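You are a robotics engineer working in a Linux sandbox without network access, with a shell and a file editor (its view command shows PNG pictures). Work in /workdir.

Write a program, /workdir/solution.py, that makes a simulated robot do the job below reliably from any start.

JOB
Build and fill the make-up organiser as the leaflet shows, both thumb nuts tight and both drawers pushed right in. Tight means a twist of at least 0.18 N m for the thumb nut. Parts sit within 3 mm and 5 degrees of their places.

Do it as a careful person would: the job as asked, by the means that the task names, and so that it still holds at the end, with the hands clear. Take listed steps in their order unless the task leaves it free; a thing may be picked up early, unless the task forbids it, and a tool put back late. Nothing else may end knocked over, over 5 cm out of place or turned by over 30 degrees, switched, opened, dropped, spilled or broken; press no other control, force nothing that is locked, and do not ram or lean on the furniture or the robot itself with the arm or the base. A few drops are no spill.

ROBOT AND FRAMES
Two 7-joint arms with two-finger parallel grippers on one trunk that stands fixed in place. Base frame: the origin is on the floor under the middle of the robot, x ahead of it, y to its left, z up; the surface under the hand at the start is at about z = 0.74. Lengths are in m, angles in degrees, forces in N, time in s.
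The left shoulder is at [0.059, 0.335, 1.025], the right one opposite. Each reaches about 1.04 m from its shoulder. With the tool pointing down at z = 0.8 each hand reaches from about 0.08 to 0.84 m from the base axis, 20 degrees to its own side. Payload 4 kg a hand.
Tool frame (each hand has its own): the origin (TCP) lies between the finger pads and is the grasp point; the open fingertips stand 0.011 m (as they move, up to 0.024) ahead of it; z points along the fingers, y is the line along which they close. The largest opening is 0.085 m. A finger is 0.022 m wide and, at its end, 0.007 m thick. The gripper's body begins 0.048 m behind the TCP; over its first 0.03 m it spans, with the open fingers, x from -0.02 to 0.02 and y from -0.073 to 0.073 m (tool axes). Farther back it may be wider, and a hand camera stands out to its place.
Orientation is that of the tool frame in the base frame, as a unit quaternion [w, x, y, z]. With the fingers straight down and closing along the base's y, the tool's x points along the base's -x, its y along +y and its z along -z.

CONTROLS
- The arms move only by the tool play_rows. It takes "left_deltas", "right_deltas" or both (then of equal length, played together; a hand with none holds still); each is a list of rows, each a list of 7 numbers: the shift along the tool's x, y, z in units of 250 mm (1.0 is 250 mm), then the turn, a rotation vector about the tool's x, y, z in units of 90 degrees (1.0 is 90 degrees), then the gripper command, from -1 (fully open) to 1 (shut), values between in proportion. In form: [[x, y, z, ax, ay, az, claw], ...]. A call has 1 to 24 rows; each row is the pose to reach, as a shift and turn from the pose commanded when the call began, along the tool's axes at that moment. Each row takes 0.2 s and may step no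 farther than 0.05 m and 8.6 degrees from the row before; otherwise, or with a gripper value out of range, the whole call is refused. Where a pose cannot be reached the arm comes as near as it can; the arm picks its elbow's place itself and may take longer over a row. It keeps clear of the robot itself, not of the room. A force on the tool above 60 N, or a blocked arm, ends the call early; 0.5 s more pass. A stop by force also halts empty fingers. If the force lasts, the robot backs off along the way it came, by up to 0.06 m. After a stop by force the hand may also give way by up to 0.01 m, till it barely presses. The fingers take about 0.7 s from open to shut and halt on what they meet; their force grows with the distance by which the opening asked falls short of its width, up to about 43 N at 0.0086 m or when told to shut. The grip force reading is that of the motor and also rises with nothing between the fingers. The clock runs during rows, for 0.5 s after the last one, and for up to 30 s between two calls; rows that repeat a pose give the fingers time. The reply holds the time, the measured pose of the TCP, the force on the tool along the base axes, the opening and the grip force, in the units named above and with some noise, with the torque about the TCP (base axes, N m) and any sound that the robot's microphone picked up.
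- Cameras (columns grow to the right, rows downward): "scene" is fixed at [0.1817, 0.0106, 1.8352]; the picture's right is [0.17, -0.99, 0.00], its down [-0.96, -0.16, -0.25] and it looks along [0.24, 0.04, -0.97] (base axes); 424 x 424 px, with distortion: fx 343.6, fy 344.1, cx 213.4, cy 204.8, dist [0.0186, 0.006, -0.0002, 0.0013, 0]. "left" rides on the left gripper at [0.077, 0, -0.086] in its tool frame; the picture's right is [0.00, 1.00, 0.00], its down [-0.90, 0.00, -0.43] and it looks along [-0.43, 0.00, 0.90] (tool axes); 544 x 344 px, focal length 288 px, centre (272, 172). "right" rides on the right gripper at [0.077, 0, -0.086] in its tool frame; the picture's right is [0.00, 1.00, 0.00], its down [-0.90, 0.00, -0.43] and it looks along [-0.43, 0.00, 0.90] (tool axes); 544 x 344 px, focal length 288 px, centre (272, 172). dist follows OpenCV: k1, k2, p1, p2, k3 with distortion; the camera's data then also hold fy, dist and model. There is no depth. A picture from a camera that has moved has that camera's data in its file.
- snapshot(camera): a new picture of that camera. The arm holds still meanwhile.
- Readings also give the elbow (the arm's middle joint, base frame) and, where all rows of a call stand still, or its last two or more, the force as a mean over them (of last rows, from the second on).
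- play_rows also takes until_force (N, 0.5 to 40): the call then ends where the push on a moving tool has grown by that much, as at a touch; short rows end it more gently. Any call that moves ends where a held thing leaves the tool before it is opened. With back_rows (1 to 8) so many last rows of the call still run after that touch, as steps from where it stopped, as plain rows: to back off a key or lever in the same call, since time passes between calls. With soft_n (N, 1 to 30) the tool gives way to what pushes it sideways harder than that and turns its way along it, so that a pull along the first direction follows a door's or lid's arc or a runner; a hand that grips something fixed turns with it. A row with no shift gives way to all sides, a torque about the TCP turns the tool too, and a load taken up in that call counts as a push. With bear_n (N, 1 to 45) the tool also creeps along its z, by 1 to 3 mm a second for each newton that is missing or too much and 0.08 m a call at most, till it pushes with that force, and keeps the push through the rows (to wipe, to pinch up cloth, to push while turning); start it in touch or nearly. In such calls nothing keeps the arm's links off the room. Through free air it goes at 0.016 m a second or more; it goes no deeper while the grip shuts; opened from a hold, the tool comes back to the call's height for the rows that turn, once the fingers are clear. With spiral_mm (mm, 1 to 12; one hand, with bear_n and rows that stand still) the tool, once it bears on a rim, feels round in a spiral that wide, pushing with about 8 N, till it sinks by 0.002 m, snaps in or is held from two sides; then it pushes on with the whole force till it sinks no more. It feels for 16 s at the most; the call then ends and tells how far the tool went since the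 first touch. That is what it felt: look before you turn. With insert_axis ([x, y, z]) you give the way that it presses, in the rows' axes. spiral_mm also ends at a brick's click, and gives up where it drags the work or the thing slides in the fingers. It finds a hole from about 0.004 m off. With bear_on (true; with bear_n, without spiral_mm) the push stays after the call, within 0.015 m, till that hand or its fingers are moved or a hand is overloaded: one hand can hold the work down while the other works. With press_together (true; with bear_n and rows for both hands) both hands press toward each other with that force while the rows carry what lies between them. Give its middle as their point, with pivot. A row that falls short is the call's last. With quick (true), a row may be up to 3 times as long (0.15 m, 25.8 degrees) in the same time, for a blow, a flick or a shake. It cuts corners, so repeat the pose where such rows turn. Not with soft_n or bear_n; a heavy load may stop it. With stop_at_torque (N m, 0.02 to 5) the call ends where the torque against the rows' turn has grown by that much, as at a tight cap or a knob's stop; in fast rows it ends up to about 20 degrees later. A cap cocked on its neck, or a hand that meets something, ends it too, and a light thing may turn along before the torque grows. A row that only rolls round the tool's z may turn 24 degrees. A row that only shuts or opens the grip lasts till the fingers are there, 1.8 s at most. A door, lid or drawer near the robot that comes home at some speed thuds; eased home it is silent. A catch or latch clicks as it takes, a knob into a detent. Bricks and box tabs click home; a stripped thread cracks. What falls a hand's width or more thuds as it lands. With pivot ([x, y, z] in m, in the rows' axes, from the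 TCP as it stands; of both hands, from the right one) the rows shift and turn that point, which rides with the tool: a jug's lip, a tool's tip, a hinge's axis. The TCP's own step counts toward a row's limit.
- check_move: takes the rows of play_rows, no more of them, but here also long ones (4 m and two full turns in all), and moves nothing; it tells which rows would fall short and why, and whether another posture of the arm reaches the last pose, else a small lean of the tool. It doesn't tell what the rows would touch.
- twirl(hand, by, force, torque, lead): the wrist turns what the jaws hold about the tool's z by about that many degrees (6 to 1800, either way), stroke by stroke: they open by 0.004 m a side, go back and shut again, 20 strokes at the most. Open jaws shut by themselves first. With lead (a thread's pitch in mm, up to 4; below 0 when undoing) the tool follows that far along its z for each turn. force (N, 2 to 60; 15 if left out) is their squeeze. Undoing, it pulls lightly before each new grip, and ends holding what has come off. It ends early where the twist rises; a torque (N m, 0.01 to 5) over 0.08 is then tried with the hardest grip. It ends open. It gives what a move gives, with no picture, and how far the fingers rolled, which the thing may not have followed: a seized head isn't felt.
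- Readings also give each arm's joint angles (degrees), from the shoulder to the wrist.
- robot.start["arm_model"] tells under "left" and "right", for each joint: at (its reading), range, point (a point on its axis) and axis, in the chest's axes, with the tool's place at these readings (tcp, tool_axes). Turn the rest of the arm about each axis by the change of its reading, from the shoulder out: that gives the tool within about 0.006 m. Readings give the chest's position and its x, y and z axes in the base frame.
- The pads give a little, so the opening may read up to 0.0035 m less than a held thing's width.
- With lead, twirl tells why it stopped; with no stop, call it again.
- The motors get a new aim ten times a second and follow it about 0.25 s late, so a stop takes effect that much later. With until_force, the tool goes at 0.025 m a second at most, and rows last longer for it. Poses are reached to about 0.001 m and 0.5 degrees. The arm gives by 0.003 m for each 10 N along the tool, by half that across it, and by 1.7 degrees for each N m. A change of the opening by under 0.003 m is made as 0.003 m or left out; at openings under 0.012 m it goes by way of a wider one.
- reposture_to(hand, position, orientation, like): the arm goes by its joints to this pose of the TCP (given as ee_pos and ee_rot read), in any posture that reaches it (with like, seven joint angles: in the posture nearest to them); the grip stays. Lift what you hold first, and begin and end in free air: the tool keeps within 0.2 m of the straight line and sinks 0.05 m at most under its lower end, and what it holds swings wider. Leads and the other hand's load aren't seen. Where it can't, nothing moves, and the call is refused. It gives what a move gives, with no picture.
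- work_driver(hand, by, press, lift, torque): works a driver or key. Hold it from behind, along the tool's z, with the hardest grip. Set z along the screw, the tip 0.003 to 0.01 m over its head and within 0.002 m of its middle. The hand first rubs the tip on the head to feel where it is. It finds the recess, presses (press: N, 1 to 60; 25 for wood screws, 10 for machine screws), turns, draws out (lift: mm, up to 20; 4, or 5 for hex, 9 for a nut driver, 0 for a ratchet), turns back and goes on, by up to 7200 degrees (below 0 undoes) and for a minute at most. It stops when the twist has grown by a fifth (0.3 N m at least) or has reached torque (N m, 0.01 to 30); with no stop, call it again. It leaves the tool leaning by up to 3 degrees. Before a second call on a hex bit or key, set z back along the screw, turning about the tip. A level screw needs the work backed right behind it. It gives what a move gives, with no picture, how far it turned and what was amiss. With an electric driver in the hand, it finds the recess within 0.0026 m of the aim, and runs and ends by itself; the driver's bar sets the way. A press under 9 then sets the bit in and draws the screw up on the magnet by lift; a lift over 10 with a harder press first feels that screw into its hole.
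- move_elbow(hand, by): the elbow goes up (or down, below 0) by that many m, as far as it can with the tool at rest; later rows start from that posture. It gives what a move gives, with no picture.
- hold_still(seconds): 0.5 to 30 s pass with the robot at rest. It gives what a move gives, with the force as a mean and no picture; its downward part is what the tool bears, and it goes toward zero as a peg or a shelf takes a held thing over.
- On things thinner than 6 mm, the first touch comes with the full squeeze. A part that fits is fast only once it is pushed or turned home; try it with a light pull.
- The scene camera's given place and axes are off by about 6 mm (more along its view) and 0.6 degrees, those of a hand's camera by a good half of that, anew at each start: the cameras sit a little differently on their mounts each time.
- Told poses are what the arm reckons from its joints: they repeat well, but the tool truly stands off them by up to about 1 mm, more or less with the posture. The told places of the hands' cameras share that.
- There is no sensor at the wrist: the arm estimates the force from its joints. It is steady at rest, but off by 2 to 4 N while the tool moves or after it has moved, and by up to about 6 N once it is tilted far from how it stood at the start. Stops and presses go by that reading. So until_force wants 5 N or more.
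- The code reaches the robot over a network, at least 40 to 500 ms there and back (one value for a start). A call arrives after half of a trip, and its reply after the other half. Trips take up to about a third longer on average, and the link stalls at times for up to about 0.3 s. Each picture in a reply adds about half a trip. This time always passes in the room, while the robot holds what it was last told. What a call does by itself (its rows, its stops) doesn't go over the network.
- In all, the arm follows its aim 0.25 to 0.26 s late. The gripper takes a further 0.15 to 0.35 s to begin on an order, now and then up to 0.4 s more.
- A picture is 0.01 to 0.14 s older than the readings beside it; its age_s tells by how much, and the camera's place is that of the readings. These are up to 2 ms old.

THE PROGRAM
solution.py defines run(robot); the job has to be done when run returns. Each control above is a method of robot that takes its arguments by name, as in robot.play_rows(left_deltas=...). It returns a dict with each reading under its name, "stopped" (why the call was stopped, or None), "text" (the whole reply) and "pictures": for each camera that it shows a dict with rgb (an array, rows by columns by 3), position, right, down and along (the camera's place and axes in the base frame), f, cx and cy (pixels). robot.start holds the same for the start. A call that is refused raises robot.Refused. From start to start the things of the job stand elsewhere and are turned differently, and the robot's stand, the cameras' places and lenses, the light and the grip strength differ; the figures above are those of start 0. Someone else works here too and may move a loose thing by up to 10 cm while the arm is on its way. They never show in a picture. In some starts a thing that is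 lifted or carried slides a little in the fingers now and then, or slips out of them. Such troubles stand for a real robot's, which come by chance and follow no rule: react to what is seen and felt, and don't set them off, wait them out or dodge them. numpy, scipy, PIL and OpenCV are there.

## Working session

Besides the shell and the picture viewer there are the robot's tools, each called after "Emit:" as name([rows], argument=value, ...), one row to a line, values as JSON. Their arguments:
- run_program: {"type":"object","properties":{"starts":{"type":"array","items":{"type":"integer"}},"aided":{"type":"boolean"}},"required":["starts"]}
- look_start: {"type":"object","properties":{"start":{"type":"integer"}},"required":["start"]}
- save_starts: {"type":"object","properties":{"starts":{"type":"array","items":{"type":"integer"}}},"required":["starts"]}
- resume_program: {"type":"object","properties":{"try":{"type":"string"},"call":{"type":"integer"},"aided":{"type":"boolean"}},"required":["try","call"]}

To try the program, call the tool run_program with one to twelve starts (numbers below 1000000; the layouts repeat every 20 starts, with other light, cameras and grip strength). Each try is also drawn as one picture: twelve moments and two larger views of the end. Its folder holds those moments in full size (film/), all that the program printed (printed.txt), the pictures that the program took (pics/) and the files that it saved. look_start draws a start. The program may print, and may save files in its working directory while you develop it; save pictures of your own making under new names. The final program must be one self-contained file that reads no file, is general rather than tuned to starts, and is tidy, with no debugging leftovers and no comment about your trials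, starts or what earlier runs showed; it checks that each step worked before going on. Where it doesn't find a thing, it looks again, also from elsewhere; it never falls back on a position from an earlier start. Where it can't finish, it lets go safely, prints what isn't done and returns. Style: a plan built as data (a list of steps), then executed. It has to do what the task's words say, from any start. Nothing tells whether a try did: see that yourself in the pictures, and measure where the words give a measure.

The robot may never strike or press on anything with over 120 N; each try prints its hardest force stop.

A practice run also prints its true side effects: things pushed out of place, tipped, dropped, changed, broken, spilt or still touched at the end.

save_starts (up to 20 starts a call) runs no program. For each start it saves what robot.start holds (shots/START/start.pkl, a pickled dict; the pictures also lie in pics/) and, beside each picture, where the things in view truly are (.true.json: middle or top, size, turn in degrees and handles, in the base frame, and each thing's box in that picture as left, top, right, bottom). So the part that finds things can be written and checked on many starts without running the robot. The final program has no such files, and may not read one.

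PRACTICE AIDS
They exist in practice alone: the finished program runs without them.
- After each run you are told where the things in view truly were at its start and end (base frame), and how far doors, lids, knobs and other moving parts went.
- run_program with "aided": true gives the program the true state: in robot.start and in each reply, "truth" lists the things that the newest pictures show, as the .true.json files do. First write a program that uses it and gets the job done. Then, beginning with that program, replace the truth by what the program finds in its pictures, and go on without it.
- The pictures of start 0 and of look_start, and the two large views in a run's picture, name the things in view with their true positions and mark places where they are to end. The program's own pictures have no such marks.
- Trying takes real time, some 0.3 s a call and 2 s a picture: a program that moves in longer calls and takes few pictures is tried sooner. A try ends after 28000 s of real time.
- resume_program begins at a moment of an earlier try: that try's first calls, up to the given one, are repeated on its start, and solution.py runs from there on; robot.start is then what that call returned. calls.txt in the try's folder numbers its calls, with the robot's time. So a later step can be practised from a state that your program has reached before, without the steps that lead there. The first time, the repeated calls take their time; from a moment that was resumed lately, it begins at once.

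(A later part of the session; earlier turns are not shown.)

Emit:
run_program(starts=[43,44,47,48,49,50,53,57,94,100,111,105])

```text
start 43: the program ran to its end; ended at 1579 s after 675 calls; force stops 0; side effects: none; picture: runs/034_start43/film.png
truly, at the start (base frame, m): organiser base middle [0.594, -0.019, 0.777], turned -104.0 degrees; stepped wall panel middle [0.591, 0.342, 0.789], turned -72.0 degrees; stepped wall panel middle [0.604, 0.302, 0.789], turned -72.0 degrees; stepped wall panel middle [0.617, 0.262, 0.789], turned -72.0 degrees; stepped wall panel middle [0.63, 0.222, 0.789], turned -72.0 degrees; slotted divider middle [0.57, -0.255, 0.785], turned -180.0 degrees; mirror panel middle [0.57, -0.299, 0.837], turned -180.0 degrees; deck board middle [0.381, -0.064, 0.753], turned -92.0 degrees; small drawer middle [0.462, 0.319, 0.759], turned -110.0 degrees; brush cup middle [0.402, -0.458, 0.789], turned -68.0 degrees; small drawer middle [0.574, 0.494, 0.759], turned -147.0 degrees; brush cup middle [0.616, -0.385, 0.789], turned -137.0 degrees; lipstick middle [0.422, -0.362, 0.781], turned -58.0 degrees; lipstick middle [0.538, -0.394, 0.781], turned -70.0 degrees; lipstick middle [0.489, -0.362, 0.781], turned -96.0 degrees; thumb nut middle [0.367, -0.324, 0.746], turned -106.0 degrees
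truly, at the end (base frame, m): organiser base middle [0.594, -0.019, 0.777], turned -104.0 degrees; stepped wall panel middle [0.627, 0.106, 0.79], turned -104.0 degrees; stepped wall panel middle [0.606, 0.022, 0.79], turned -104.0 degrees; stepped wall panel middle [0.585, -0.061, 0.79], turned -104.0 degrees; stepped wall panel middle [0.564, -0.145, 0.79], turned -104.0 degrees; slotted divider middle [0.603, -0.021, 0.794], turned 76.0 degrees; mirror panel middle [0.645, -0.032, 0.845], turned -104.0 degrees; deck board middle [0.565, -0.012, 0.799], turned -104.0 degrees; small drawer middle [0.544, -0.096, 0.775], turned -104.0 degrees; brush cup middle [0.603, -0.11, 0.805], turned -104.0 degrees; small drawer middle [0.585, 0.071, 0.775], turned -104.0 degrees; brush cup middle [0.645, 0.057, 0.805], turned -104.0 degrees; lipstick middle [0.571, 0.014, 0.789], turned -14.0 degrees; lipstick middle [0.564, -0.012, 0.789], turned -14.0 degrees; lipstick middle [0.558, -0.038, 0.789], turned -104.0 degrees; thumb nut middle [0.527, -0.159, 0.808], turned -100.0 degrees

start 44: the program ran to its end; ended at 1510 s after 674 calls; force stops 0; side effects: none; picture: runs/034_start44/film.png
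truly, at the start (base frame, m): organiser base middle [0.469, 0.204, 0.777], turned -83.0 degrees; stepped wall panel middle [0.561, 0.555, 0.789], turned -77.0 degrees; stepped wall panel middle [0.571, 0.514, 0.789], turned -77.0 degrees; stepped wall panel middle [0.58, 0.473, 0.789], turned -77.0 degrees; stepped wall panel middle [0.59, 0.433, 0.789], turned -77.0 degrees; slotted divider middle [0.436, -0.046, 0.785], turned -175.0 degrees; mirror panel middle [0.439, -0.09, 0.837], turned -175.0 degrees; deck board middle [0.298, 0.187, 0.753], turned -88.0 degrees; small drawer middle [0.319, 0.444, 0.759], turned -85.0 degrees; brush cup middle [0.454, -0.241, 0.789], turned -32.0 degrees; small drawer middle [0.337, 0.66, 0.759], turned 44.0 degrees; brush cup middle [0.576, -0.218, 0.789], turned -165.0 degrees; lipstick middle [0.231, -0.169, 0.781], turned -114.0 degrees; lipstick middle [0.376, -0.182, 0.781], turned -93.0 degrees; lipstick middle [0.329, -0.232, 0.781], turned -52.0 degrees; thumb nut middle [0.43, -0.149, 0.746], turned 4.0 degrees
truly, at the end (base frame, m): organiser base middle [0.469, 0.204, 0.777], turned -83.0 degrees; stepped wall panel middle [0.454, 0.332, 0.79], turned -83.0 degrees; stepped wall panel middle [0.465, 0.247, 0.79], turned -83.0 degrees; stepped wall panel middle [0.475, 0.162, 0.79], turned -83.0 degrees; stepped wall panel middle [0.486, 0.076, 0.79], turned -83.0 degrees; slotted divider middle [0.477, 0.205, 0.793], turned -83.0 degrees; mirror panel middle [0.521, 0.21, 0.845], turned -83.0 degrees; deck board middle [0.438, 0.201, 0.799], turned 97.0 degrees; small drawer middle [0.449, 0.115, 0.775], turned -83.0 degrees; brush cup middle [0.489, 0.293, 0.805], turned -83.0 degrees; small drawer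 middle [0.428, 0.286, 0.775], turned -83.0 degrees; brush cup middle [0.51, 0.123, 0.805], turned -83.0 degrees; lipstick middle [0.435, 0.227, 0.789], turned -83.0 degrees; lipstick middle [0.438, 0.2, 0.789], turned -84.0 degrees; lipstick middle [0.441, 0.174, 0.789], turned 7.0 degrees; thumb nut middle [0.42, 0.351, 0.808], turned 37.0 degrees

start 47: the program ran to its end; ended at 1581 s after 655 calls; force stops 0; side effects: none; picture: runs/034_start47/film.png
truly, at the start (base frame, m): organiser base middle [0.488, 0.0, 0.777], turned 93.0 degrees; stepped wall panel middle [0.525, 0.392, 0.789], turned -110.0 degrees; stepped wall panel middle [0.511, 0.353, 0.789], turned -110.0 degrees; stepped wall panel middle [0.497, 0.313, 0.789], turned -110.0 degrees; stepped wall panel middle [0.483, 0.274, 0.789], turned -110.0 degrees; slotted divider middle [0.415, -0.249, 0.785], turned 177.0 degrees; mirror panel middle [0.413, -0.293, 0.837], turned 177.0 degrees; deck board middle [0.32, -0.02, 0.753], turned -78.0 degrees; small drawer middle [0.343, 0.228, 0.759], turned 85.0 degrees; brush cup middle [0.382, -0.548, 0.789], turned 81.0 degrees; small drawer middle [0.321, 0.382, 0.759], turned 147.0 degrees; brush cup middle [0.495, -0.506, 0.789], turned 29.0 degrees; lipstick middle [0.271, -0.409, 0.781], turned -52.0 degrees; lipstick middle [0.477, -0.411, 0.781], turned -108.0 degrees; lipstick middle [0.404, -0.399, 0.781], turned -99.0 degrees; thumb nut middle [0.616, -0.334, 0.746], turned 163.0 degrees
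truly, at the end (base frame, m): organiser base middle [0.488, 0.0, 0.777], turned 92.0 degrees; stepped wall panel middle [0.492, -0.128, 0.79], turned 92.0 degrees; stepped wall panel middle [0.488, -0.042, 0.79], turned 92.0 degrees; stepped wall panel middle [0.485, 0.044, 0.79], turned 92.0 degrees; stepped wall panel middle [0.481, 0.13, 0.79], turned 92.0 degrees; slotted divider middle [0.479, 0.0, 0.794], turned 92.0 degrees; mirror panel middle [0.436, -0.002, 0.845], turned 92.0 degrees; deck board middle [0.519, 0.002, 0.799], turned -88.0 degrees; small drawer middle [0.515, 0.088, 0.775], turned 92.0 degrees; brush cup middle [0.454, 0.085, 0.805], turned 92.0 degrees; small drawer middle [0.522, -0.084, 0.775], turned 92.0 degrees; brush cup middle [0.461, -0.086, 0.805], turned 93.0 degrees; lipstick middle [0.52, -0.025, 0.789], turned 2.0 degrees; lipstick middle [0.519, 0.002, 0.789], turned -88.0 degrees; lipstick middle [0.517, 0.029, 0.789], turned -88.0 degrees; thumb nut middle [0.525, -0.15, 0.808], turned 162.0 degrees

start 48: the program ran to its end; ended at 1572 s after 713 calls; force stops 0; side effects: none; picture: runs/034_start48/film.png
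truly, at the start (base frame, m): organiser base middle [0.597, 0.068, 0.777], turned -103.0 degrees; stepped wall panel middle [0.614, 0.44, 0.789], turned -102.0 degrees; stepped wall panel middle [0.605, 0.399, 0.789], turned -102.0 degrees; stepped wall panel middle [0.596, 0.358, 0.789], turned -102.0 degrees; stepped wall panel middle [0.587, 0.317, 0.789], turned -102.0 degrees; slotted divider middle [0.558, -0.189, 0.785], turned 179.0 degrees; mirror panel middle [0.557, -0.233, 0.837], turned 179.0 degrees; deck board middle [0.432, 0.019, 0.753], turned -91.0 degrees; small drawer middle [0.422, 0.268, 0.759], turned -125.0 degrees; brush cup middle [0.575, -0.341, 0.789], turned -66.0 degrees; small drawer middle [0.452, 0.448, 0.759], turned -159.0 degrees; brush cup middle [0.416, -0.341, 0.789], turned 177.0 degrees; lipstick middle [0.453, -0.414, 0.781], turned -87.0 degrees; lipstick middle [0.514, -0.286, 0.781], turned -100.0 degrees; lipstick middle [0.496, -0.328, 0.781], turned -101.0 degrees; thumb nut middle [0.435, -0.288, 0.746], turned 8.0 degrees
truly, at the end (base frame, m): organiser base middle [0.597, 0.068, 0.777], turned -103.0 degrees; stepped wall panel middle [0.628, 0.193, 0.79], turned -103.0 degrees; stepped wall panel middle [0.608, 0.109, 0.79], turned -103.0 degrees; stepped wall panel middle [0.589, 0.025, 0.79], turned -103.0 degrees; stepped wall panel middle [0.569, -0.059, 0.79], turned -103.0 degrees; slotted divider middle [0.606, 0.065, 0.793], turned 77.0 degrees; mirror panel middle [0.649, 0.056, 0.845], turned -103.0 degrees; deck board middle [0.567, 0.074, 0.799], turned -103.0 degrees; small drawer middle [0.548, -0.009, 0.775], turned -103.0 degrees; brush cup middle [0.647, 0.144, 0.805], turned -103.0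 degrees; small drawer middle [0.587, 0.157, 0.775], turned -103.0 degrees; brush cup middle [0.608, -0.024, 0.805], turned -103.0 degrees; lipstick middle [0.574, 0.101, 0.789], turned -13.0 degrees; lipstick middle [0.567, 0.074, 0.789], turned -103.0 degrees; lipstick middle [0.561, 0.048, 0.789], turned -103.0 degrees; thumb nut middle [0.602, 0.223, 0.808], turned 43.0 degrees

start 49: the program ran to its end; ended at 1559 s after 682 calls; force stops 0; side effects: none; picture: runs/034_start49/film.png
truly, at the start (base frame, m): organiser base middle [0.514, 0.072, 0.777], turned -99.0 degrees; stepped wall panel middle [0.556, 0.425, 0.789], turned -83.0 degrees; stepped wall panel middle [0.562, 0.383, 0.789], turned -83.0 degrees; stepped wall panel middle [0.567, 0.342, 0.789], turned -83.0 degrees; stepped wall panel middle [0.573, 0.3, 0.789], turned -83.0 degrees; slotted divider middle [0.524, -0.152, 0.785], turned -179.0 degrees; mirror panel middle [0.525, -0.196, 0.837], turned -179.0 degrees; deck board middle [0.349, 0.09, 0.753], turned -87.0 degrees; small drawer middle [0.428, 0.401, 0.759], turned 113.0 degrees; brush cup middle [0.456, -0.468, 0.789], turned 26.0 degrees; small drawer middle [0.535, 0.518, 0.759], turned 78.0 degrees; brush cup middle [0.687, -0.276, 0.789], turned -29.0 degrees; lipstick middle [0.536, -0.373, 0.781], turned -95.0 degrees; lipstick middle [0.446, -0.254, 0.781], turned -100.0 degrees; lipstick middle [0.482, -0.31, 0.781], turned -85.0 degrees; thumb nut middle [0.313, -0.18, 0.746], turned 58.0 degrees
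truly, at the end (base frame, m): organiser base middle [0.514, 0.072, 0.777], turned -99.0 degrees; stepped wall panel middle [0.535, 0.2, 0.79], turned -99.0 degrees; stepped wall panel middle [0.522, 0.114, 0.79], turned -99.0 degrees; stepped wall panel middle [0.509, 0.03, 0.79], turned -99.0 degrees; stepped wall panel middle [0.496, -0.055, 0.79], turned -99.0 degrees; slotted divider middle [0.523, 0.071, 0.794], turned 81.0 degrees; mirror panel middle [0.566, 0.064, 0.845], turned -99.0 degrees; deck board middle [0.484, 0.077, 0.799], turned 81.0 degrees; small drawer middle [0.471, -0.008, 0.775], turned -99.0 degrees; brush cup middle [0.557, 0.152, 0.805], turned 82.0 degrees; small drawer middle [0.497, 0.162, 0.775], turned -99.0 degrees; brush cup middle [0.531, -0.016, 0.805], turned 81.0 degrees; lipstick middle [0.488, 0.104, 0.789], turned -8.0 degrees; lipstick middle [0.483, 0.077, 0.789], turned -99.0 degrees; lipstick middle [0.48, 0.051, 0.789], turned -9.0 degrees; thumb nut middle [0.506, 0.227, 0.808], turned 90.0 degrees

start 50: the program ran to its end; ended at 2939 s after 1196 calls; force stops 0; side effects: none; picture: runs/034_start50/film.png
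truly, at the start (base frame, m): organiser base middle [0.574, 0.107, 0.777], turned -93.0 degrees; stepped wall panel middle [0.621, 0.508, 0.789], turned -90.0 degrees; stepped wall panel middle [0.621, 0.466, 0.789], turned -90.0 degrees; stepped wall panel middle [0.621, 0.424, 0.789], turned -90.0 degrees; stepped wall panel middle [0.621, 0.382, 0.789], turned -90.0 degrees; slotted divider middle [0.545, -0.114, 0.785], turned -180.0 degrees; mirror panel middle [0.545, -0.158, 0.837], turned -180.0 degrees; deck board middle [0.397, 0.192, 0.753], turned -91.0 degrees; small drawer middle [0.496, 0.389, 0.759], turned -109.0 degrees; brush cup middle [0.423, -0.332, 0.789], turned 178.0 degrees; small drawer middle [0.61, 0.617, 0.759], turned -54.0 degrees; brush cup middle [0.566, -0.238, 0.789], turned 51.0 degrees; lipstick middle [0.509, -0.337, 0.781], turned -111.0 degrees; lipstick middle [0.369, -0.154, 0.781], turned -56.0 degrees; lipstick middle [0.572, -0.307, 0.781], turned -94.0 degrees; thumb nut middle [0.419, -0.229, 0.746], turned -75.0 degrees
truly, at the end (base frame, m): organiser base middle [0.574, 0.107, 0.777], turned -93.0 degrees; stepped wall panel middle [0.583, 0.235, 0.79], turned -93.0 degrees; stepped wall panel middle [0.578, 0.149, 0.79], turned -93.0 degrees; stepped wall panel middle [0.573, 0.064, 0.79], turned -93.0 degrees; stepped wall panel middle [0.569, -0.022, 0.79], turned -93.0 degrees; slotted divider middle [0.583, 0.106, 0.794], turned -93.0 degrees; mirror panel middle [0.627, 0.103, 0.845], turned -93.0 degrees; deck board middle [0.543, 0.108, 0.799], turned -93.0 degrees; small drawer middle [0.539, 0.022, 0.775], turned -93.0 degrees; brush cup middle [0.6, 0.019, 0.805], turned -93.0 degrees; small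 drawer middle [0.548, 0.194, 0.775], turned -93.0 degrees; brush cup middle [0.609, 0.191, 0.805], turned 87.0 degrees; lipstick middle [0.545, 0.135, 0.789], turned -4.0 degrees; lipstick middle [0.543, 0.108, 0.789], turned -4.0 degrees; lipstick middle [0.542, 0.082, 0.789], turned -93.0 degrees; thumb nut middle [0.535, -0.044, 0.808], turned -86.0 degrees

start 53: the program ran to its end; ended at 1545 s after 692 calls; force stops 0; side effects: none; picture: runs/034_start53/film.png
truly, at the start (base frame, m): organiser base middle [0.517, 0.116, 0.777], turned -83.0 degrees; stepped wall panel middle [0.57, 0.494, 0.789], turned -58.0 degrees; stepped wall panel middle [0.593, 0.458, 0.789], turned -58.0 degrees; stepped wall panel middle [0.615, 0.423, 0.789], turned -58.0 degrees; stepped wall panel middle [0.638, 0.387, 0.789], turned -58.0 degrees; slotted divider middle [0.5, -0.103, 0.785], turned -180.0 degrees; mirror panel middle [0.5, -0.147, 0.837], turned -180.0 degrees; deck board middle [0.345, 0.131, 0.753], turned -93.0 degrees; small drawer middle [0.35, 0.422, 0.759], turned -9.0 degrees; brush cup middle [0.544, -0.263, 0.789], turned 126.0 degrees; small drawer middle [0.433, 0.615, 0.759], turned -120.0 degrees; brush cup middle [0.54, -0.394, 0.789], turned -93.0 degrees; lipstick middle [0.408, -0.338, 0.781], turned -73.0 degrees; lipstick middle [0.439, -0.212, 0.781], turned -101.0 degrees; lipstick middle [0.442, -0.297, 0.781], turned -62.0 degrees; thumb nut middle [0.321, -0.155, 0.746], turned 128.0 degrees
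truly, at the end (base frame, m): organiser base middle [0.517, 0.116, 0.777], turned -83.0 degrees; stepped wall panel middle [0.503, 0.245, 0.79], turned -83.0 degrees; stepped wall panel middle [0.513, 0.159, 0.79], turned -83.0 degrees; stepped wall panel middle [0.523, 0.074, 0.79], turned -83.0 degrees; stepped wall panel middle [0.534, -0.011, 0.79], turned -83.0 degrees; slotted divider middle [0.525, 0.118, 0.794], turned 97.0 degrees; mirror panel middle [0.569, 0.123, 0.845], turned -83.0 degrees; deck board middle [0.487, 0.112, 0.799], turned -83.0 degrees; small drawer middle [0.497, 0.028, 0.775], turned -83.0 degrees; brush cup middle [0.558, 0.035, 0.805], turned 97.0 degrees; small drawer middle [0.476, 0.198, 0.775], turned -83.0 degrees; brush cup middle [0.538, 0.205, 0.805], turned -83.0 degrees; lipstick middle [0.483, 0.139, 0.789], turned 7.0 degrees; lipstick middle [0.486, 0.112, 0.789], turned -83.0 degrees; lipstick middle [0.49, 0.086, 0.789], turned 6.0 degrees; thumb nut middle [0.468, 0.264, 0.808], turned 162.0 degrees

start 57: the program ran to its end; ended at 1684 s after 692 calls; force stops 0; side effects: none; picture: runs/034_start57/film.png
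truly, at the start (base frame, m): organiser base middle [0.461, 0.042, 0.777], turned -93.0 degrees; stepped wall panel middle [0.499, 0.399, 0.789], turned -73.0 degrees; stepped wall panel middle [0.511, 0.359, 0.789], turned -73.0 degrees; stepped wall panel middle [0.524, 0.318, 0.789], turned -73.0 degrees; slotted divider middle [0.349, -0.194, 0.785], turned 173.0 degrees; mirror panel middle [0.343, -0.238, 0.837], turned 173.0 degrees; deck board middle [0.25, 0.036, 0.753], turned -92.0 degrees; small drawer middle [0.284, 0.3, 0.759], turned 101.0 degrees; brush cup middle [0.389, -0.549, 0.789], turned -3.0 degrees; small drawer middle [0.332, 0.429, 0.759], turned -102.0 degrees; brush cup middle [0.556, -0.438, 0.789], turned -73.0 degrees; lipstick middle [0.465, -0.427, 0.781], turned -122.0 degrees; lipstick middle [0.267, -0.304, 0.781], turned -58.0 degrees; lipstick middle [0.4, -0.325, 0.781], turned -74.0 degrees; thumb nut middle [0.271, -0.379, 0.746], turned 180.0 degrees; thumb nut middle [0.303, -0.522, 0.746], turned 12.0 degrees
truly, at the end (base frame, m): organiser base middle [0.461, 0.042, 0.777], turned -93.0 degrees; stepped wall panel middle [0.469, 0.171, 0.79], turned -93.0 degrees; stepped wall panel middle [0.464, 0.085, 0.79], turned -93.0 degrees; stepped wall panel middle [0.459, -0.001, 0.79], turned -93.0 degrees; stepped wall panel middle [0.454, -0.087, 0.79], turned -94.0 degrees; slotted divider middle [0.469, 0.042, 0.794], turned 87.0 degrees; mirror panel middle [0.513, 0.039, 0.845], turned -93.0 degrees; deck board middle [0.429, 0.044, 0.799], turned -93.0 degrees; small drawer middle [0.425, -0.042, 0.775], turned -93.0 degrees; brush cup middle [0.495, 0.127, 0.805], turned 87.0 degrees; small drawer middle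 [0.435, 0.13, 0.775], turned -93.0 degrees; brush cup middle [0.486, -0.045, 0.805], turned -93.0 degrees; lipstick middle [0.431, 0.071, 0.789], turned -3.0 degrees; lipstick middle [0.429, 0.044, 0.789], turned -3.0 degrees; lipstick middle [0.428, 0.017, 0.789], turned -3.0 degrees; thumb nut middle [0.421, -0.108, 0.808], turned -149.0 degrees

start 94: the program ran to its end; ended at 1462 s after 687 calls; force stops 0; side effects: none; picture: runs/034_start94/film.png
truly, at the start (base frame, m): organiser base middle [0.582, 0.089, 0.777], turned -89.0 degrees; stepped wall panel middle [0.642, 0.489, 0.789], turned -106.0 degrees; stepped wall panel middle [0.63, 0.448, 0.789], turned -106.0 degrees; stepped wall panel middle [0.619, 0.408, 0.789], turned -106.0 degrees; stepped wall panel middle [0.607, 0.368, 0.789], turned -106.0 degrees; slotted divider middle [0.557, -0.14, 0.785], turned 176.0 degrees; mirror panel middle [0.554, -0.184, 0.837], turned 176.0 degrees; deck board middle [0.413, 0.083, 0.753], turned -87.0 degrees; small drawer middle [0.464, 0.391, 0.759], turned 22.0 degrees; brush cup middle [0.544, -0.349, 0.789], turned 72.0 degrees; small drawer middle [0.417, 0.523, 0.759], turned 46.0 degrees; brush cup middle [0.827, -0.123, 0.789], turned 19.0 degrees; lipstick middle [0.452, -0.261, 0.781], turned -113.0 degrees; lipstick middle [0.577, -0.254, 0.781], turned -118.0 degrees; lipstick middle [0.621, -0.354, 0.781], turned -83.0 degrees; thumb nut middle [0.623, -0.257, 0.746], turned 125.0 degrees
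truly, at the end (base frame, m): organiser base middle [0.582, 0.089, 0.777], turned -89.0 degrees; stepped wall panel middle [0.58, 0.218, 0.79], turned -89.0 degrees; stepped wall panel middle [0.582, 0.132, 0.79], turned -89.0 degrees; stepped wall panel middle [0.584, 0.047, 0.79], turned -89.0 degrees; stepped wall panel middle [0.586, -0.04, 0.79], turned -89.0 degrees; slotted divider middle [0.59, 0.089, 0.794], turned 91.0 degrees; mirror panel middle [0.634, 0.091, 0.845], turned -89.0 degrees; deck board middle [0.551, 0.089, 0.799], turned -89.0 degrees; small drawer middle [0.553, 0.002, 0.775], turned -89.0 degrees; brush cup middle [0.61, 0.177, 0.805], turned 91.0 degrees; small drawer middle [0.549, 0.174, 0.775], turned -89.0 degrees; brush cup middle [0.614, 0.004, 0.805], turned 91.0 degrees; lipstick middle [0.551, 0.115, 0.789], turned -89.0 degrees; lipstick middle [0.551, 0.089, 0.789], turned -89.0 degrees; lipstick middle [0.552, 0.061, 0.789], turned 1.0 degrees; thumb nut middle [0.547, 0.241, 0.808], turned 54.0 degrees

start 100: the program ran to its end; ended at 1568 s after 694 calls; force stops 0; side effects: none; picture: runs/034_start100/film.png
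truly, at the start (base frame, m): organiser base middle [0.516, 0.152, 0.777], turned -72.0 degrees; stepped wall panel middle [0.53, 0.519, 0.789], turned -92.0 degrees; stepped wall panel middle [0.528, 0.477, 0.789], turned -92.0 degrees; stepped wall panel middle [0.526, 0.435, 0.789], turned -92.0 degrees; stepped wall panel middle [0.525, 0.393, 0.789], turned -92.0 degrees; slotted divider middle [0.401, -0.083, 0.785], turned 174.0 degrees; mirror panel middle [0.397, -0.127, 0.837], turned 174.0 degrees; deck board middle [0.322, 0.13, 0.753], turned -89.0 degrees; small drawer middle [0.305, 0.366, 0.759], turned -179.0 degrees; brush cup middle [0.581, -0.343, 0.789], turned 154.0 degrees; small drawer middle [0.341, 0.492, 0.759], turned -13.0 degrees; brush cup middle [0.682, -0.169, 0.789], turned 88.0 degrees; lipstick middle [0.442, -0.344, 0.781], turned -57.0 degrees; lipstick middle [0.415, -0.219, 0.781], turned -77.0 degrees; lipstick middle [0.485, -0.287, 0.781], turned -112.0 degrees; thumb nut middle [0.292, -0.223, 0.746], turned -7.0 degrees
truly, at the end (base frame, m): organiser base middle [0.516, 0.152, 0.777], turned -72.0 degrees; stepped wall panel middle [0.478, 0.275, 0.79], turned -72.0 degrees; stepped wall panel middle [0.504, 0.193, 0.79], turned -72.0 degrees; stepped wall panel middle [0.53, 0.111, 0.79], turned -72.0 degrees; stepped wall panel middle [0.556, 0.029, 0.79], turned -72.0 degrees; slotted divider middle [0.524, 0.155, 0.794], turned -72.0 degrees; mirror panel middle [0.565, 0.168, 0.845], turned -72.0 degrees; deck board middle [0.486, 0.143, 0.799], turned -72.0 degrees; small drawer middle [0.512, 0.061, 0.775], turned -72.0 degrees; brush cup middle [0.57, 0.079, 0.805], turned 108.0 degrees; small drawer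 middle [0.461, 0.225, 0.775], turned -72.0 degrees; brush cup middle [0.519, 0.243, 0.805], turned 107.0 degrees; lipstick middle [0.478, 0.169, 0.789], turned 18.0 degrees; lipstick middle [0.486, 0.142, 0.789], turned -72.0 degrees; lipstick middle [0.494, 0.116, 0.789], turned -72.0 degrees; thumb nut middle [0.44, 0.288, 0.808], turned 40.0 degrees

start 111: the program ran to its end; ended at 1503 s after 696 calls; force stops 0; side effects: none; picture: runs/034_start111/film.png
truly, at the start (base frame, m): organiser base middle [0.474, 0.161, 0.777], turned -95.0 degrees; stepped wall panel middle [0.497, 0.524, 0.789], turned -92.0 degrees; stepped wall panel middle [0.495, 0.482, 0.789], turned -92.0 degrees; stepped wall panel middle [0.494, 0.44, 0.789], turned -92.0 degrees; stepped wall panel middle [0.492, 0.398, 0.789], turned -92.0 degrees; slotted divider middle [0.473, -0.075, 0.785], turned -177.0 degrees; mirror panel middle [0.476, -0.119, 0.837], turned -177.0 degrees; deck board middle [0.297, 0.175, 0.753], turned -90.0 degrees; small drawer middle [0.336, 0.439, 0.759], turned 179.0 degrees; brush cup middle [0.637, -0.299, 0.789], turned 127.0 degrees; small drawer middle [0.515, 0.65, 0.759], turned 158.0 degrees; brush cup middle [0.73, -0.174, 0.789], turned 164.0 degrees; lipstick middle [0.349, -0.268, 0.781], turned -72.0 degrees; lipstick middle [0.377, -0.183, 0.781], turned -85.0 degrees; lipstick middle [0.423, -0.305, 0.781], turned -77.0 degrees; thumb nut middle [0.275, -0.045, 0.746], turned 130.0 degrees
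truly, at the end (base frame, m): organiser base middle [0.474, 0.161, 0.777], turned -95.0 degrees; stepped wall panel middle [0.487, 0.289, 0.79], turned -95.0 degrees; stepped wall panel middle [0.479, 0.203, 0.79], turned -95.0 degrees; stepped wall panel middle [0.471, 0.118, 0.79], turned -96.0 degrees; stepped wall panel middle [0.463, 0.032, 0.79], turned -95.0 degrees; slotted divider middle [0.482, 0.16, 0.793], turned -95.0 degrees; mirror panel middle [0.526, 0.155, 0.845], turned -95.0 degrees; deck board middle [0.443, 0.164, 0.799], turned -95.0 degrees; small drawer middle [0.435, 0.078, 0.775], turned -95.0 degrees; brush cup middle [0.512, 0.244, 0.805], turned 84.0 degrees; small drawer middle [0.451, 0.25, 0.775], turned -95.0 degrees; brush cup middle [0.496, 0.073, 0.805], turned -95.0 degrees; lipstick middle [0.446, 0.191, 0.789], turned -6.0 degrees; lipstick middle [0.442, 0.164, 0.789], turned -96.0 degrees; lipstick middle [0.441, 0.137, 0.789], turned -5.0 degrees; thumb nut middle [0.457, 0.315, 0.808], turned 166.0 degrees

start 105: the program ran to its end; ended at 2605 s after 1011 calls; force stops 0; side effects: none; picture: runs/034_start105/film.png
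truly, at the start (base frame, m): organiser base middle [0.649, 0.168, 0.777], turned -68.0 degrees; stepped wall panel middle [0.622, 0.585, 0.789], turned -87.0 degrees; stepped wall panel middle [0.624, 0.543, 0.789], turned -87.0 degrees; stepped wall panel middle [0.626, 0.501, 0.789], turned -87.0 degrees; stepped wall panel middle [0.629, 0.459, 0.789], turned -87.0 degrees; slotted divider middle [0.659, -0.059, 0.785], turned 176.0 degrees; mirror panel middle [0.656, -0.103, 0.837], turned 176.0 degrees; deck board middle [0.45, 0.185, 0.753], turned -95.0 degrees; small drawer middle [0.504, 0.459, 0.759], turned -87.0 degrees; brush cup middle [0.721, -0.321, 0.789], turned 37.0 degrees; small drawer middle [0.473, 0.571, 0.759], turned -92.0 degrees; brush cup middle [0.817, -0.223, 0.789], turned 118.0 degrees; lipstick middle [0.428, -0.182, 0.781], turned -90.0 degrees; lipstick middle [0.669, -0.187, 0.781], turned -104.0 degrees; lipstick middle [0.521, -0.201, 0.781], turned -64.0 degrees; thumb nut middle [0.587, -0.193, 0.746], turned 49.0 degrees
truly, at the end (base frame, m): organiser base middle [0.649, 0.168, 0.777], turned -68.0 degrees; stepped wall panel middle [0.602, 0.289, 0.79], turned -68.0 degrees; stepped wall panel middle [0.634, 0.209, 0.79], turned -68.0 degrees; stepped wall panel middle [0.666, 0.129, 0.79], turned -69.0 degrees; stepped wall panel middle [0.697, 0.049, 0.79], turned -69.0 degrees; slotted divider middle [0.657, 0.172, 0.793], turned 112.0 degrees; mirror panel middle [0.697, 0.188, 0.845], turned -68.0 degrees; deck board middle [0.62, 0.157, 0.799], turned -68.0 degrees; small drawer middle [0.652, 0.077, 0.775], turned -68.0 degrees; brush cup middle [0.646, 0.261, 0.805], turned 112.0 degrees; small drawer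 middle [0.589, 0.237, 0.775], turned -68.0 degrees; brush cup middle [0.709, 0.1, 0.805], turned 111.0 degrees; lipstick middle [0.61, 0.182, 0.789], turned -68.0 degrees; lipstick middle [0.62, 0.157, 0.789], turned 22.0 degrees; lipstick middle [0.63, 0.132, 0.789], turned -68.0 degrees; thumb nut middle [0.676, 0.016, 0.808], turned 37.0 degrees
```

```bash
cd /workdir; wc -c runs/034_*/printed.txt; cat ends.py ends2.py; python ends.py 034
```

```text
0 runs/034_start100/printed.txt
0 runs/034_start105/printed.txt
0 runs/034_start111/printed.txt
0 runs/034_start43/printed.txt
0 runs/034_start44/printed.txt
0 runs/034_start47/printed.txt
0 runs/034_start48/printed.txt
0 runs/034_start49/printed.txt
0 runs/034_start50/printed.txt
0 runs/034_start53/printed.txt
0 runs/034_start57/printed.txt
0 runs/034_start94/printed.txt
0 total
"""ends.py RUN: contact sheet of the organiser in the last film frame, enlarged"""
import sys,glob,re,json,numpy as np,cv2
from PIL import Image,ImageDraw
ds=sorted(sum((glob.glob(f'/workdir/runs/{r}_*') for r in sys.argv[1:]),[]),key=lambda d:[int(x) for x in re.findall(r'\d+',d)])
W,H=390,300
S=Image.new('RGB',(W*4,H*((len(ds)+3)//4)))
for i,d in enumerate(ds):
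    im=Image.open(sorted(glob.glob(d+'/film/*'))[-1]).convert('RGB'); a=cv2.GaussianBlur(np.asarray(im),(0,0),1).astype(int)
    m=((a[...,0]>a[...,1]+22)&(a[...,2]>a[...,1]+2)&(a[...,0]>a[...,2])).astype(np.float32)
    y,x=np.unravel_index(cv2.GaussianBlur(m,(0,0),22).argmax(),m.shape)
    im=im.crop((x-65,y-45,x+65,y+55)).resize((W,H),Image.LANCZOS).point(lambda v:int(255*(v/255)**.75)); ImageDraw.Draw(im).text((4,H-14),d.split('/')[-1],fill='yellow'); S.paste(im,(W*(i%4),H*(i//4)))
S.save('/workdir/tmp/m.png')
"""ends2.py RUN_startN...: the last pictures the program took"""
import sys,glob,re
from PIL import Image,ImageDraw
n=4; W,H=408,258
ds=sum((sorted(glob.glob(f'/workdir/runs/{r}')) for r in sys.argv[1:]),[])
S=Image.new('RGB',(W*n,H*len(ds)))
for i,d in enumerate(ds):
    ps=sorted(glob.glob(d+'/pics/*.png'),key=lambda p:int(re.findall(r'\d+',p.split('/')[-1])[0]))
    for j,p in enumerate(ps[-n:]):
        im=Image.open(p).convert('RGB').resize((W,H),Image.LANCZOS); ImageDraw.Draw(im).text((4,H-14),d.split('/')[-1]+' '+p.split('/')[-1],fill='yellow'); S.paste(im,(W*j,H*i))
S.save('/workdir/tmp/m.png')
```

View /workdir/tmp/m.png

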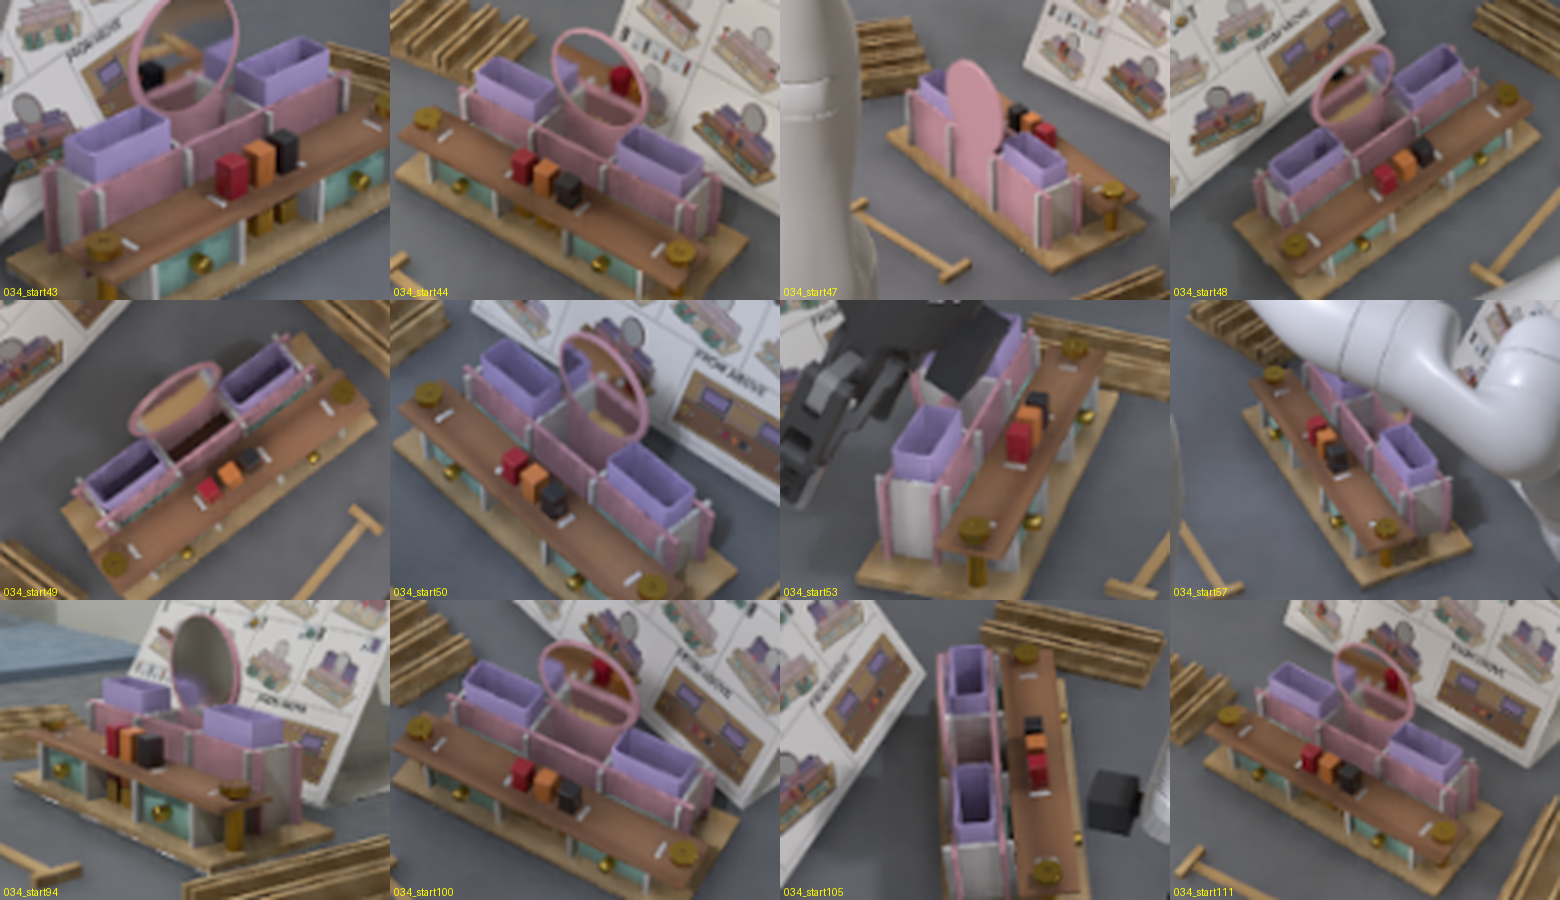

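```bash
cd /workdir && head -5 runs/034_start50/calls.txt; for d in runs/034_*; do echo "$d twirls: $(grep -c twirl $d/calls.txt) hold_still: $(grep -c hold_still $d/calls.txt) left: $(grep -c 'left the' $d/calls.txt)"; done; grep -n "twirl\|hold_still" runs/034_start50/calls.txt | cut -c1-220 | head -30; echo; grep -n "twirl\|hold_still" runs/034_start105/calls.txt | cut -c1-220 | head -30
```

```text
1 2.1 s play_rows
2 7.5 s reposture_to
3 10.7 s play_rows
4 15.9 s reposture_to
5 18.3 s play_rows
runs/034_start100 twirls: 8 hold_still: 146 left: 0
runs/034_start105 twirls: 13 hold_still: 223 left: 0
runs/034_start111 twirls: 8 hold_still: 150 left: 0
runs/034_start43 twirls: 8 hold_still: 145 left: 0
runs/034_start44 twirls: 8 hold_still: 142 left: 0
runs/034_start47 twirls: 8 hold_still: 143 left: 0
runs/034_start48 twirls: 8 hold_still: 150 left: 0
runs/034_start49 twirls: 8 hold_still: 144 left: 0
runs/034_start50 twirls: 10 hold_still: 251 left: 0
runs/034_start53 twirls: 9 hold_still: 150 left: 0
runs/034_start57 twirls: 8 hold_still: 149 left: 0
runs/034_start94 twirls: 8 hold_still: 146 left: 0
6:6 19.5 s hold_still
9:9 23.5 s hold_still
13:13 29.9 s hold_still
16:16 34.1 s hold_still
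21:21 44.2 s hold_still
28:28 60.8 s hold_still
32:32 69.4 s hold_still
35:35 73.5 s hold_still
39:39 79.4 s hold_still
43:43 86.7 s hold_still
49:49 105.2 s hold_still
52:52 109.7 s hold_still
56:56 149.5 s hold_still
60:60 157.3 s hold_still
64:64 167.1 s hold_still
69:69 178.6 s hold_still
74:74 188.9 s hold_still
77:77 195.3 s hold_still
83:83 221.6 s hold_still
87:87 227.1 s hold_still
91:91 232.1 s hold_still
95:95 243.9 s hold_still
99:99 247.9 s hold_still
105:105 256.1 s hold_still
109:109 261.4 s hold_still
113:113 266.8 s hold_still
117:117 272.1 s hold_still
121:121 282.4 s hold_still
125:125 288.8 s hold_still
129:129 296.4 s hold_still

6:6 19.9 s hold_still
9:9 23.8 s hold_still
12:12 28.5 s hold_still
16:16 34.8 s hold_still
20:20 43.3 s hold_still
23:23 47.6 s hold_still
27:27 56.5 s hold_still
30:30 60.4 s hold_still
34:34 66.1 s hold_still
38:38 73.3 s hold_still
44:44 91.8 s hold_still
47:47 96.1 s hold_still
51:51 135.5 s hold_still
55:55 142.8 s hold_still
59:59 151.7 s hold_still
64:64 163.9 s hold_still
68:68 171.9 s hold_still
71:71 176.7 s hold_still
77:77 205.0 s hold_still
81:81 210.2 s hold_still
85:85 215.3 s hold_still
90:90 227.4 s hold_still
94:94 231.3 s hold_still
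100:100 239.3 s hold_still
104:104 244.9 s hold_still
108:108 250.1 s hold_still
112:112 255.3 s hold_still
118:118 271.5 s hold_still
121:121 273.7 s hold_still
125:125 277.8 s hold_still
```

```bash
cd /workdir && for s in 50 105 53 43; do echo "== $s"; grep "twirl" runs/034_start$s/calls.txt | awk '{printf "%s@%s ", $1,$2}'; echo; awk 'NR>1 && $2-p>25 {printf "gap %s:%d ", $1, $2-p} {p=$2}' runs/034_start$s/calls.txt; echo; ls runs/034_start$s/pics/*.png | wc -l; done; cat pp.py; cat src/e_rig.py | sed -n 1,164p
```

```text
== 50
857@1872.7 861@1936.0 865@1998.4 869@2075.0 908@2183.4 912@2244.6 916@2305.6 920@2370.4 924@2446.6 928@2461.5 
gap 55:33 gap 857:50 gap 861:59 gap 865:59 gap 869:73 gap 908:49 gap 912:58 gap 916:58 gap 920:62 gap 924:73 
317
== 105
664@1308.1 668@1370.4 672@1433.3 676@1504.7 680@1585.0 684@1654.5 688@1713.8 726@1829.7 730@1892.8 734@1955.0 738@2021.0 742@2098.4 746@2146.2 
gap 50:33 gap 664:59 gap 668:59 gap 672:60 gap 676:68 gap 680:77 gap 684:67 gap 688:56 gap 726:59 gap 730:60 gap 734:59 gap 738:63 gap 742:74 gap 746:45 
289
== 53
340@615.4 344@677.5 348@740.6 352@813.7 356@827.2 393@933.9 397@996.5 401@1058.8 405@1111.9 
gap 54:33 gap 340:49 gap 344:60 gap 348:59 gap 352:71 gap 393:59 gap 397:60 gap 401:60 gap 405:51 
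218
== 43
346@721.3 350@784.4 354@847.5 358@863.6 398@989.9 402@1052.5 406@1115.7 410@1132.2 
gap 48:34 gap 346:60 gap 350:60 gap 354:60 gap 398:59 gap 402:59 gap 406:60 
216
"""pp.py RUN_startN from to [cols] [scale]: program pictures in a range"""
import sys,glob,re
from PIL import Image,ImageDraw
d='/workdir/runs/'+sys.argv[1]; a,b=int(sys.argv[2]),int(sys.argv[3]); n=int(sys.argv[4]) if len(sys.argv)>4 else 4; s=float(sys.argv[5]) if len(sys.argv)>5 else .75
W,H=int(544*s),int(344*s)
num=lambda p:int(re.findall(r'\d+',p.split('/')[-1])[0])
ps=[p for p in sorted(glob.glob(d+'/pics/*.png'),key=num) if a<=num(p)<=b]
S=Image.new('RGB',(W*n,H*((len(ps)+n-1)//n)))
for j,p in enumerate(ps):
    im=Image.open(p).convert('RGB').resize((W,H),Image.LANCZOS); ImageDraw.Draw(im).text((4,H-14),p.split('/')[-1],fill='yellow'); S.paste(im,(W*(j%n),H*(j//n)))
S.save('/workdir/tmp/m.png')


# ---------------------------------------------------------------- moving the robot

SHORT = "it fell short"
LANDING = spread(0.35, 0.35, 0.35, 0.2, 0.2, 0.2)
AIM_DRIFT = spread(0.1, 0.1, 0.1, 0.03, 0.03, 0.03)


class Trouble(Exception):
    """A step didn't go as it should."""


class Rig:
    """The robot's newest readings, its arms and the calibration of the hand cameras."""

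    def __init__(self, robot):
        self.robot = robot
        self.readings = robot.start
        self.mounts = {hand: CAMERA_MOUNT.copy() for hand in HANDS}
        self.arms = {hand: Arm(self, hand) for hand in HANDS}

    def call(self, control, **arguments):
        try:
            self.readings = getattr(self.robot, control)(**arguments)
        except self.robot.Refused as refusal:
            raise Trouble(f"{control} was refused: {refusal}")
        called(self, control, arguments)  #dbg
        return self.readings

    def tools(self):
        return {hand: arm.pose() for hand, arm in self.arms.items()}

    def gaps(self):
        return {hand: arm.gap() for hand, arm in self.arms.items()}

    def look(self, *hands):
        """Pictures of these hands' cameras, once the arms are at rest."""
        self.call("hold_still", seconds=0.5)
        pictures = {hand: self.robot.snapshot(camera=hand)["pictures"][hand] for hand in hands}
        tools = self.tools()
        for hand, picture in pictures.items():
            axes = Rotation.from_matrix(np.array([picture["right"], picture["down"], picture["along"]]).T)
            tools[hand] = frame(picture["position"], axes.as_matrix()) @ inv(CAMERA_MOUNT)
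            self.arms[hand].note_pictured(tools[hand])
        pictured([View(pictures[hand], hand, tools, self.gaps(), self.mounts) for hand in hands])  #dbg
        return [View(pictures[hand], hand, tools, self.gaps(), self.mounts) for hand in hands]


class Arm:
    """One arm. Poses are those of the TCP, in the frame in which its camera's places are told.

    Rows count from the pose last commanded, which the robot doesn't tell. `aim` is an estimate of it,
    and `doubt` its covariance; each landing in free air improves it.
    """

    def __init__(self, rig, hand):
        self.rig, self.hand = rig, hand
        self.offset = np.zeros(3)
        self.claw = -1.0
        self.aim_anew()

    def reading(self, name):
        return self.rig.readings[f"{self.hand}_{name}"]

    def told(self):
        w, x, y, z = self.reading("ee_rot")
        return frame(self.reading("ee_pos"), Rotation.from_quat([x, y, z, w]).as_matrix())

    def pose(self):
        return shift(*self.offset) @ self.told()

    def aimed(self):
        return shift(*self.offset) @ self.aim

    def gap(self):
        return self.reading("finger_gap")

    def wound_up(self):
        """Whether the upper arm has rolled so far that the shoulder may run into its stop."""
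        return abs(self.reading("joint angles")[2]) > 95

    def note_pictured(self, tool):
        self.offset = tool[:3, 3] - self.told()[:3, 3]

    def aim_anew(self):
        self.aim, self.doubt = self.told(), np.diag(spread(2, 2, 2, 0.5, 0.5, 0.5) ** 2)

    def aim_at(self, pose):
        back = inv(pose) @ self.aim
        carry = np.kron(np.eye(2), back[:3, :3])
        carry[:3, 3:] = np.cross(back[:3, 3], back[:3, :3].T).T
        self.aim, self.doubt = pose, carry @ self.doubt @ carry.T + np.diag(AIM_DRIFT ** 2)

    def note_landed(self):
        gain = self.doubt @ inv(self.doubt + np.diag(LANDING ** 2))
        self.aim = self.aim @ from_vector(gain @ to_vector(inv(self.aim) @ self.told()))
        self.doubt = self.doubt - gain @ self.doubt

    def play(self, poses, free=True, **options):
        """Play poses as rows; `free` says that the last one is in free air. Gives why it was stopped, if it was."""
        while len(poses):
            rows, poses = shift(*-self.offset) @ np.array(poses[:20]), poses[20:]
            steps = [to_vector(inv(self.aim) @ pose) for pose in rows]
            deltas = [[float(value) for value in (*step[:3] / 0.25, *step[3:] / (np.pi / 2), self.claw)] for step in steps]
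            stopped = self.rig.call("play_rows", **{self.hand + "_deltas": deltas}, **options)["stopped"]
            self.aim_at(rows[-1])
            distance, angle = apart(self.aim, self.told())
            if stopped or free and (distance > 0.004 or angle > 2):
                if not stopped: log("   short", self.hand, md(inv(self.aim) @ self.told()), self.reading("joint angles"))  #dbg
                self.aim_anew()
                return stopped or SHORT
        if free:
            self.note_landed()
        return None

    def follow(self, poses, **options):
        """Play poses through free air. Tells whether the arm got to the last one."""
        stopped = self.play(poses, **options)
        if stopped not in (None, SHORT):
            raise Trouble(f"the {self.hand} arm was stopped: {stopped}")
        return stopped is None

    def go(self, target):
        """Go slowly and straight to a pose close by, with nothing to be met on the way."""
        if not any(self.follow(between(self.aimed(), target, 0.01), until_force=20) for _ in range(3)):
            raise Trouble(f"the {self.hand} arm didn't get where it should")

    def feel(self, target, force=5, pace=0.003):
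        """Go straight to a pose, or till the push has grown by `force`. Tells whether something was met."""
        return self.play(between(self.aimed(), target, pace), free=False, until_force=force) is not None

    def spiral(self, force, width):
        """Push down with this force and feel round for an opening; the tool stays where that takes it."""
        down = [float(value) for value in -self.aim[2, :3]]
        self.play([self.aimed()] * 3, free=False, bear_n=force, insert_axis=down, spiral_mm=width)
        self.aim_anew()

    def twirl(self, degrees, **options):
        """Turn what the jaws hold, stroke by stroke. Gives why it stopped, if it did."""
        stopped = self.rig.call("twirl", hand=self.hand, by=degrees, **options)["stopped"]
        self.claw = 1 - 2 * self.gap() / OPENING
        self.aim_anew()
        return stopped

    def raise_elbow(self):
        self.rig.call("move_elbow", hand=self.hand, by=0.3)
        self.aim_anew()

    def swing(self, target, joints):
        """Go to a pose by the joints, ending in the posture nearest to `joints`."""
        told = shift(*-self.offset) @ target
        x, y, z, w = Rotation.from_matrix(told[:3, :3]).as_quat()
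        stopped = self.rig.call("reposture_to", hand=self.hand, position=told[:3, 3].tolist(),
                                orientation=[float(w), float(x), float(y), float(z)], like=joints)["stopped"]
        self.aim_anew()
        if stopped:
            raise Trouble(f"the {self.hand} arm didn't get where it should: {stopped}")

    def jaws(self, gap):
        claw = float(np.clip(1 - 2 * gap / OPENING, -1, 1))
        if claw != self.claw:
            self.claw = claw
            self.play([self.aimed()], free=False)
```

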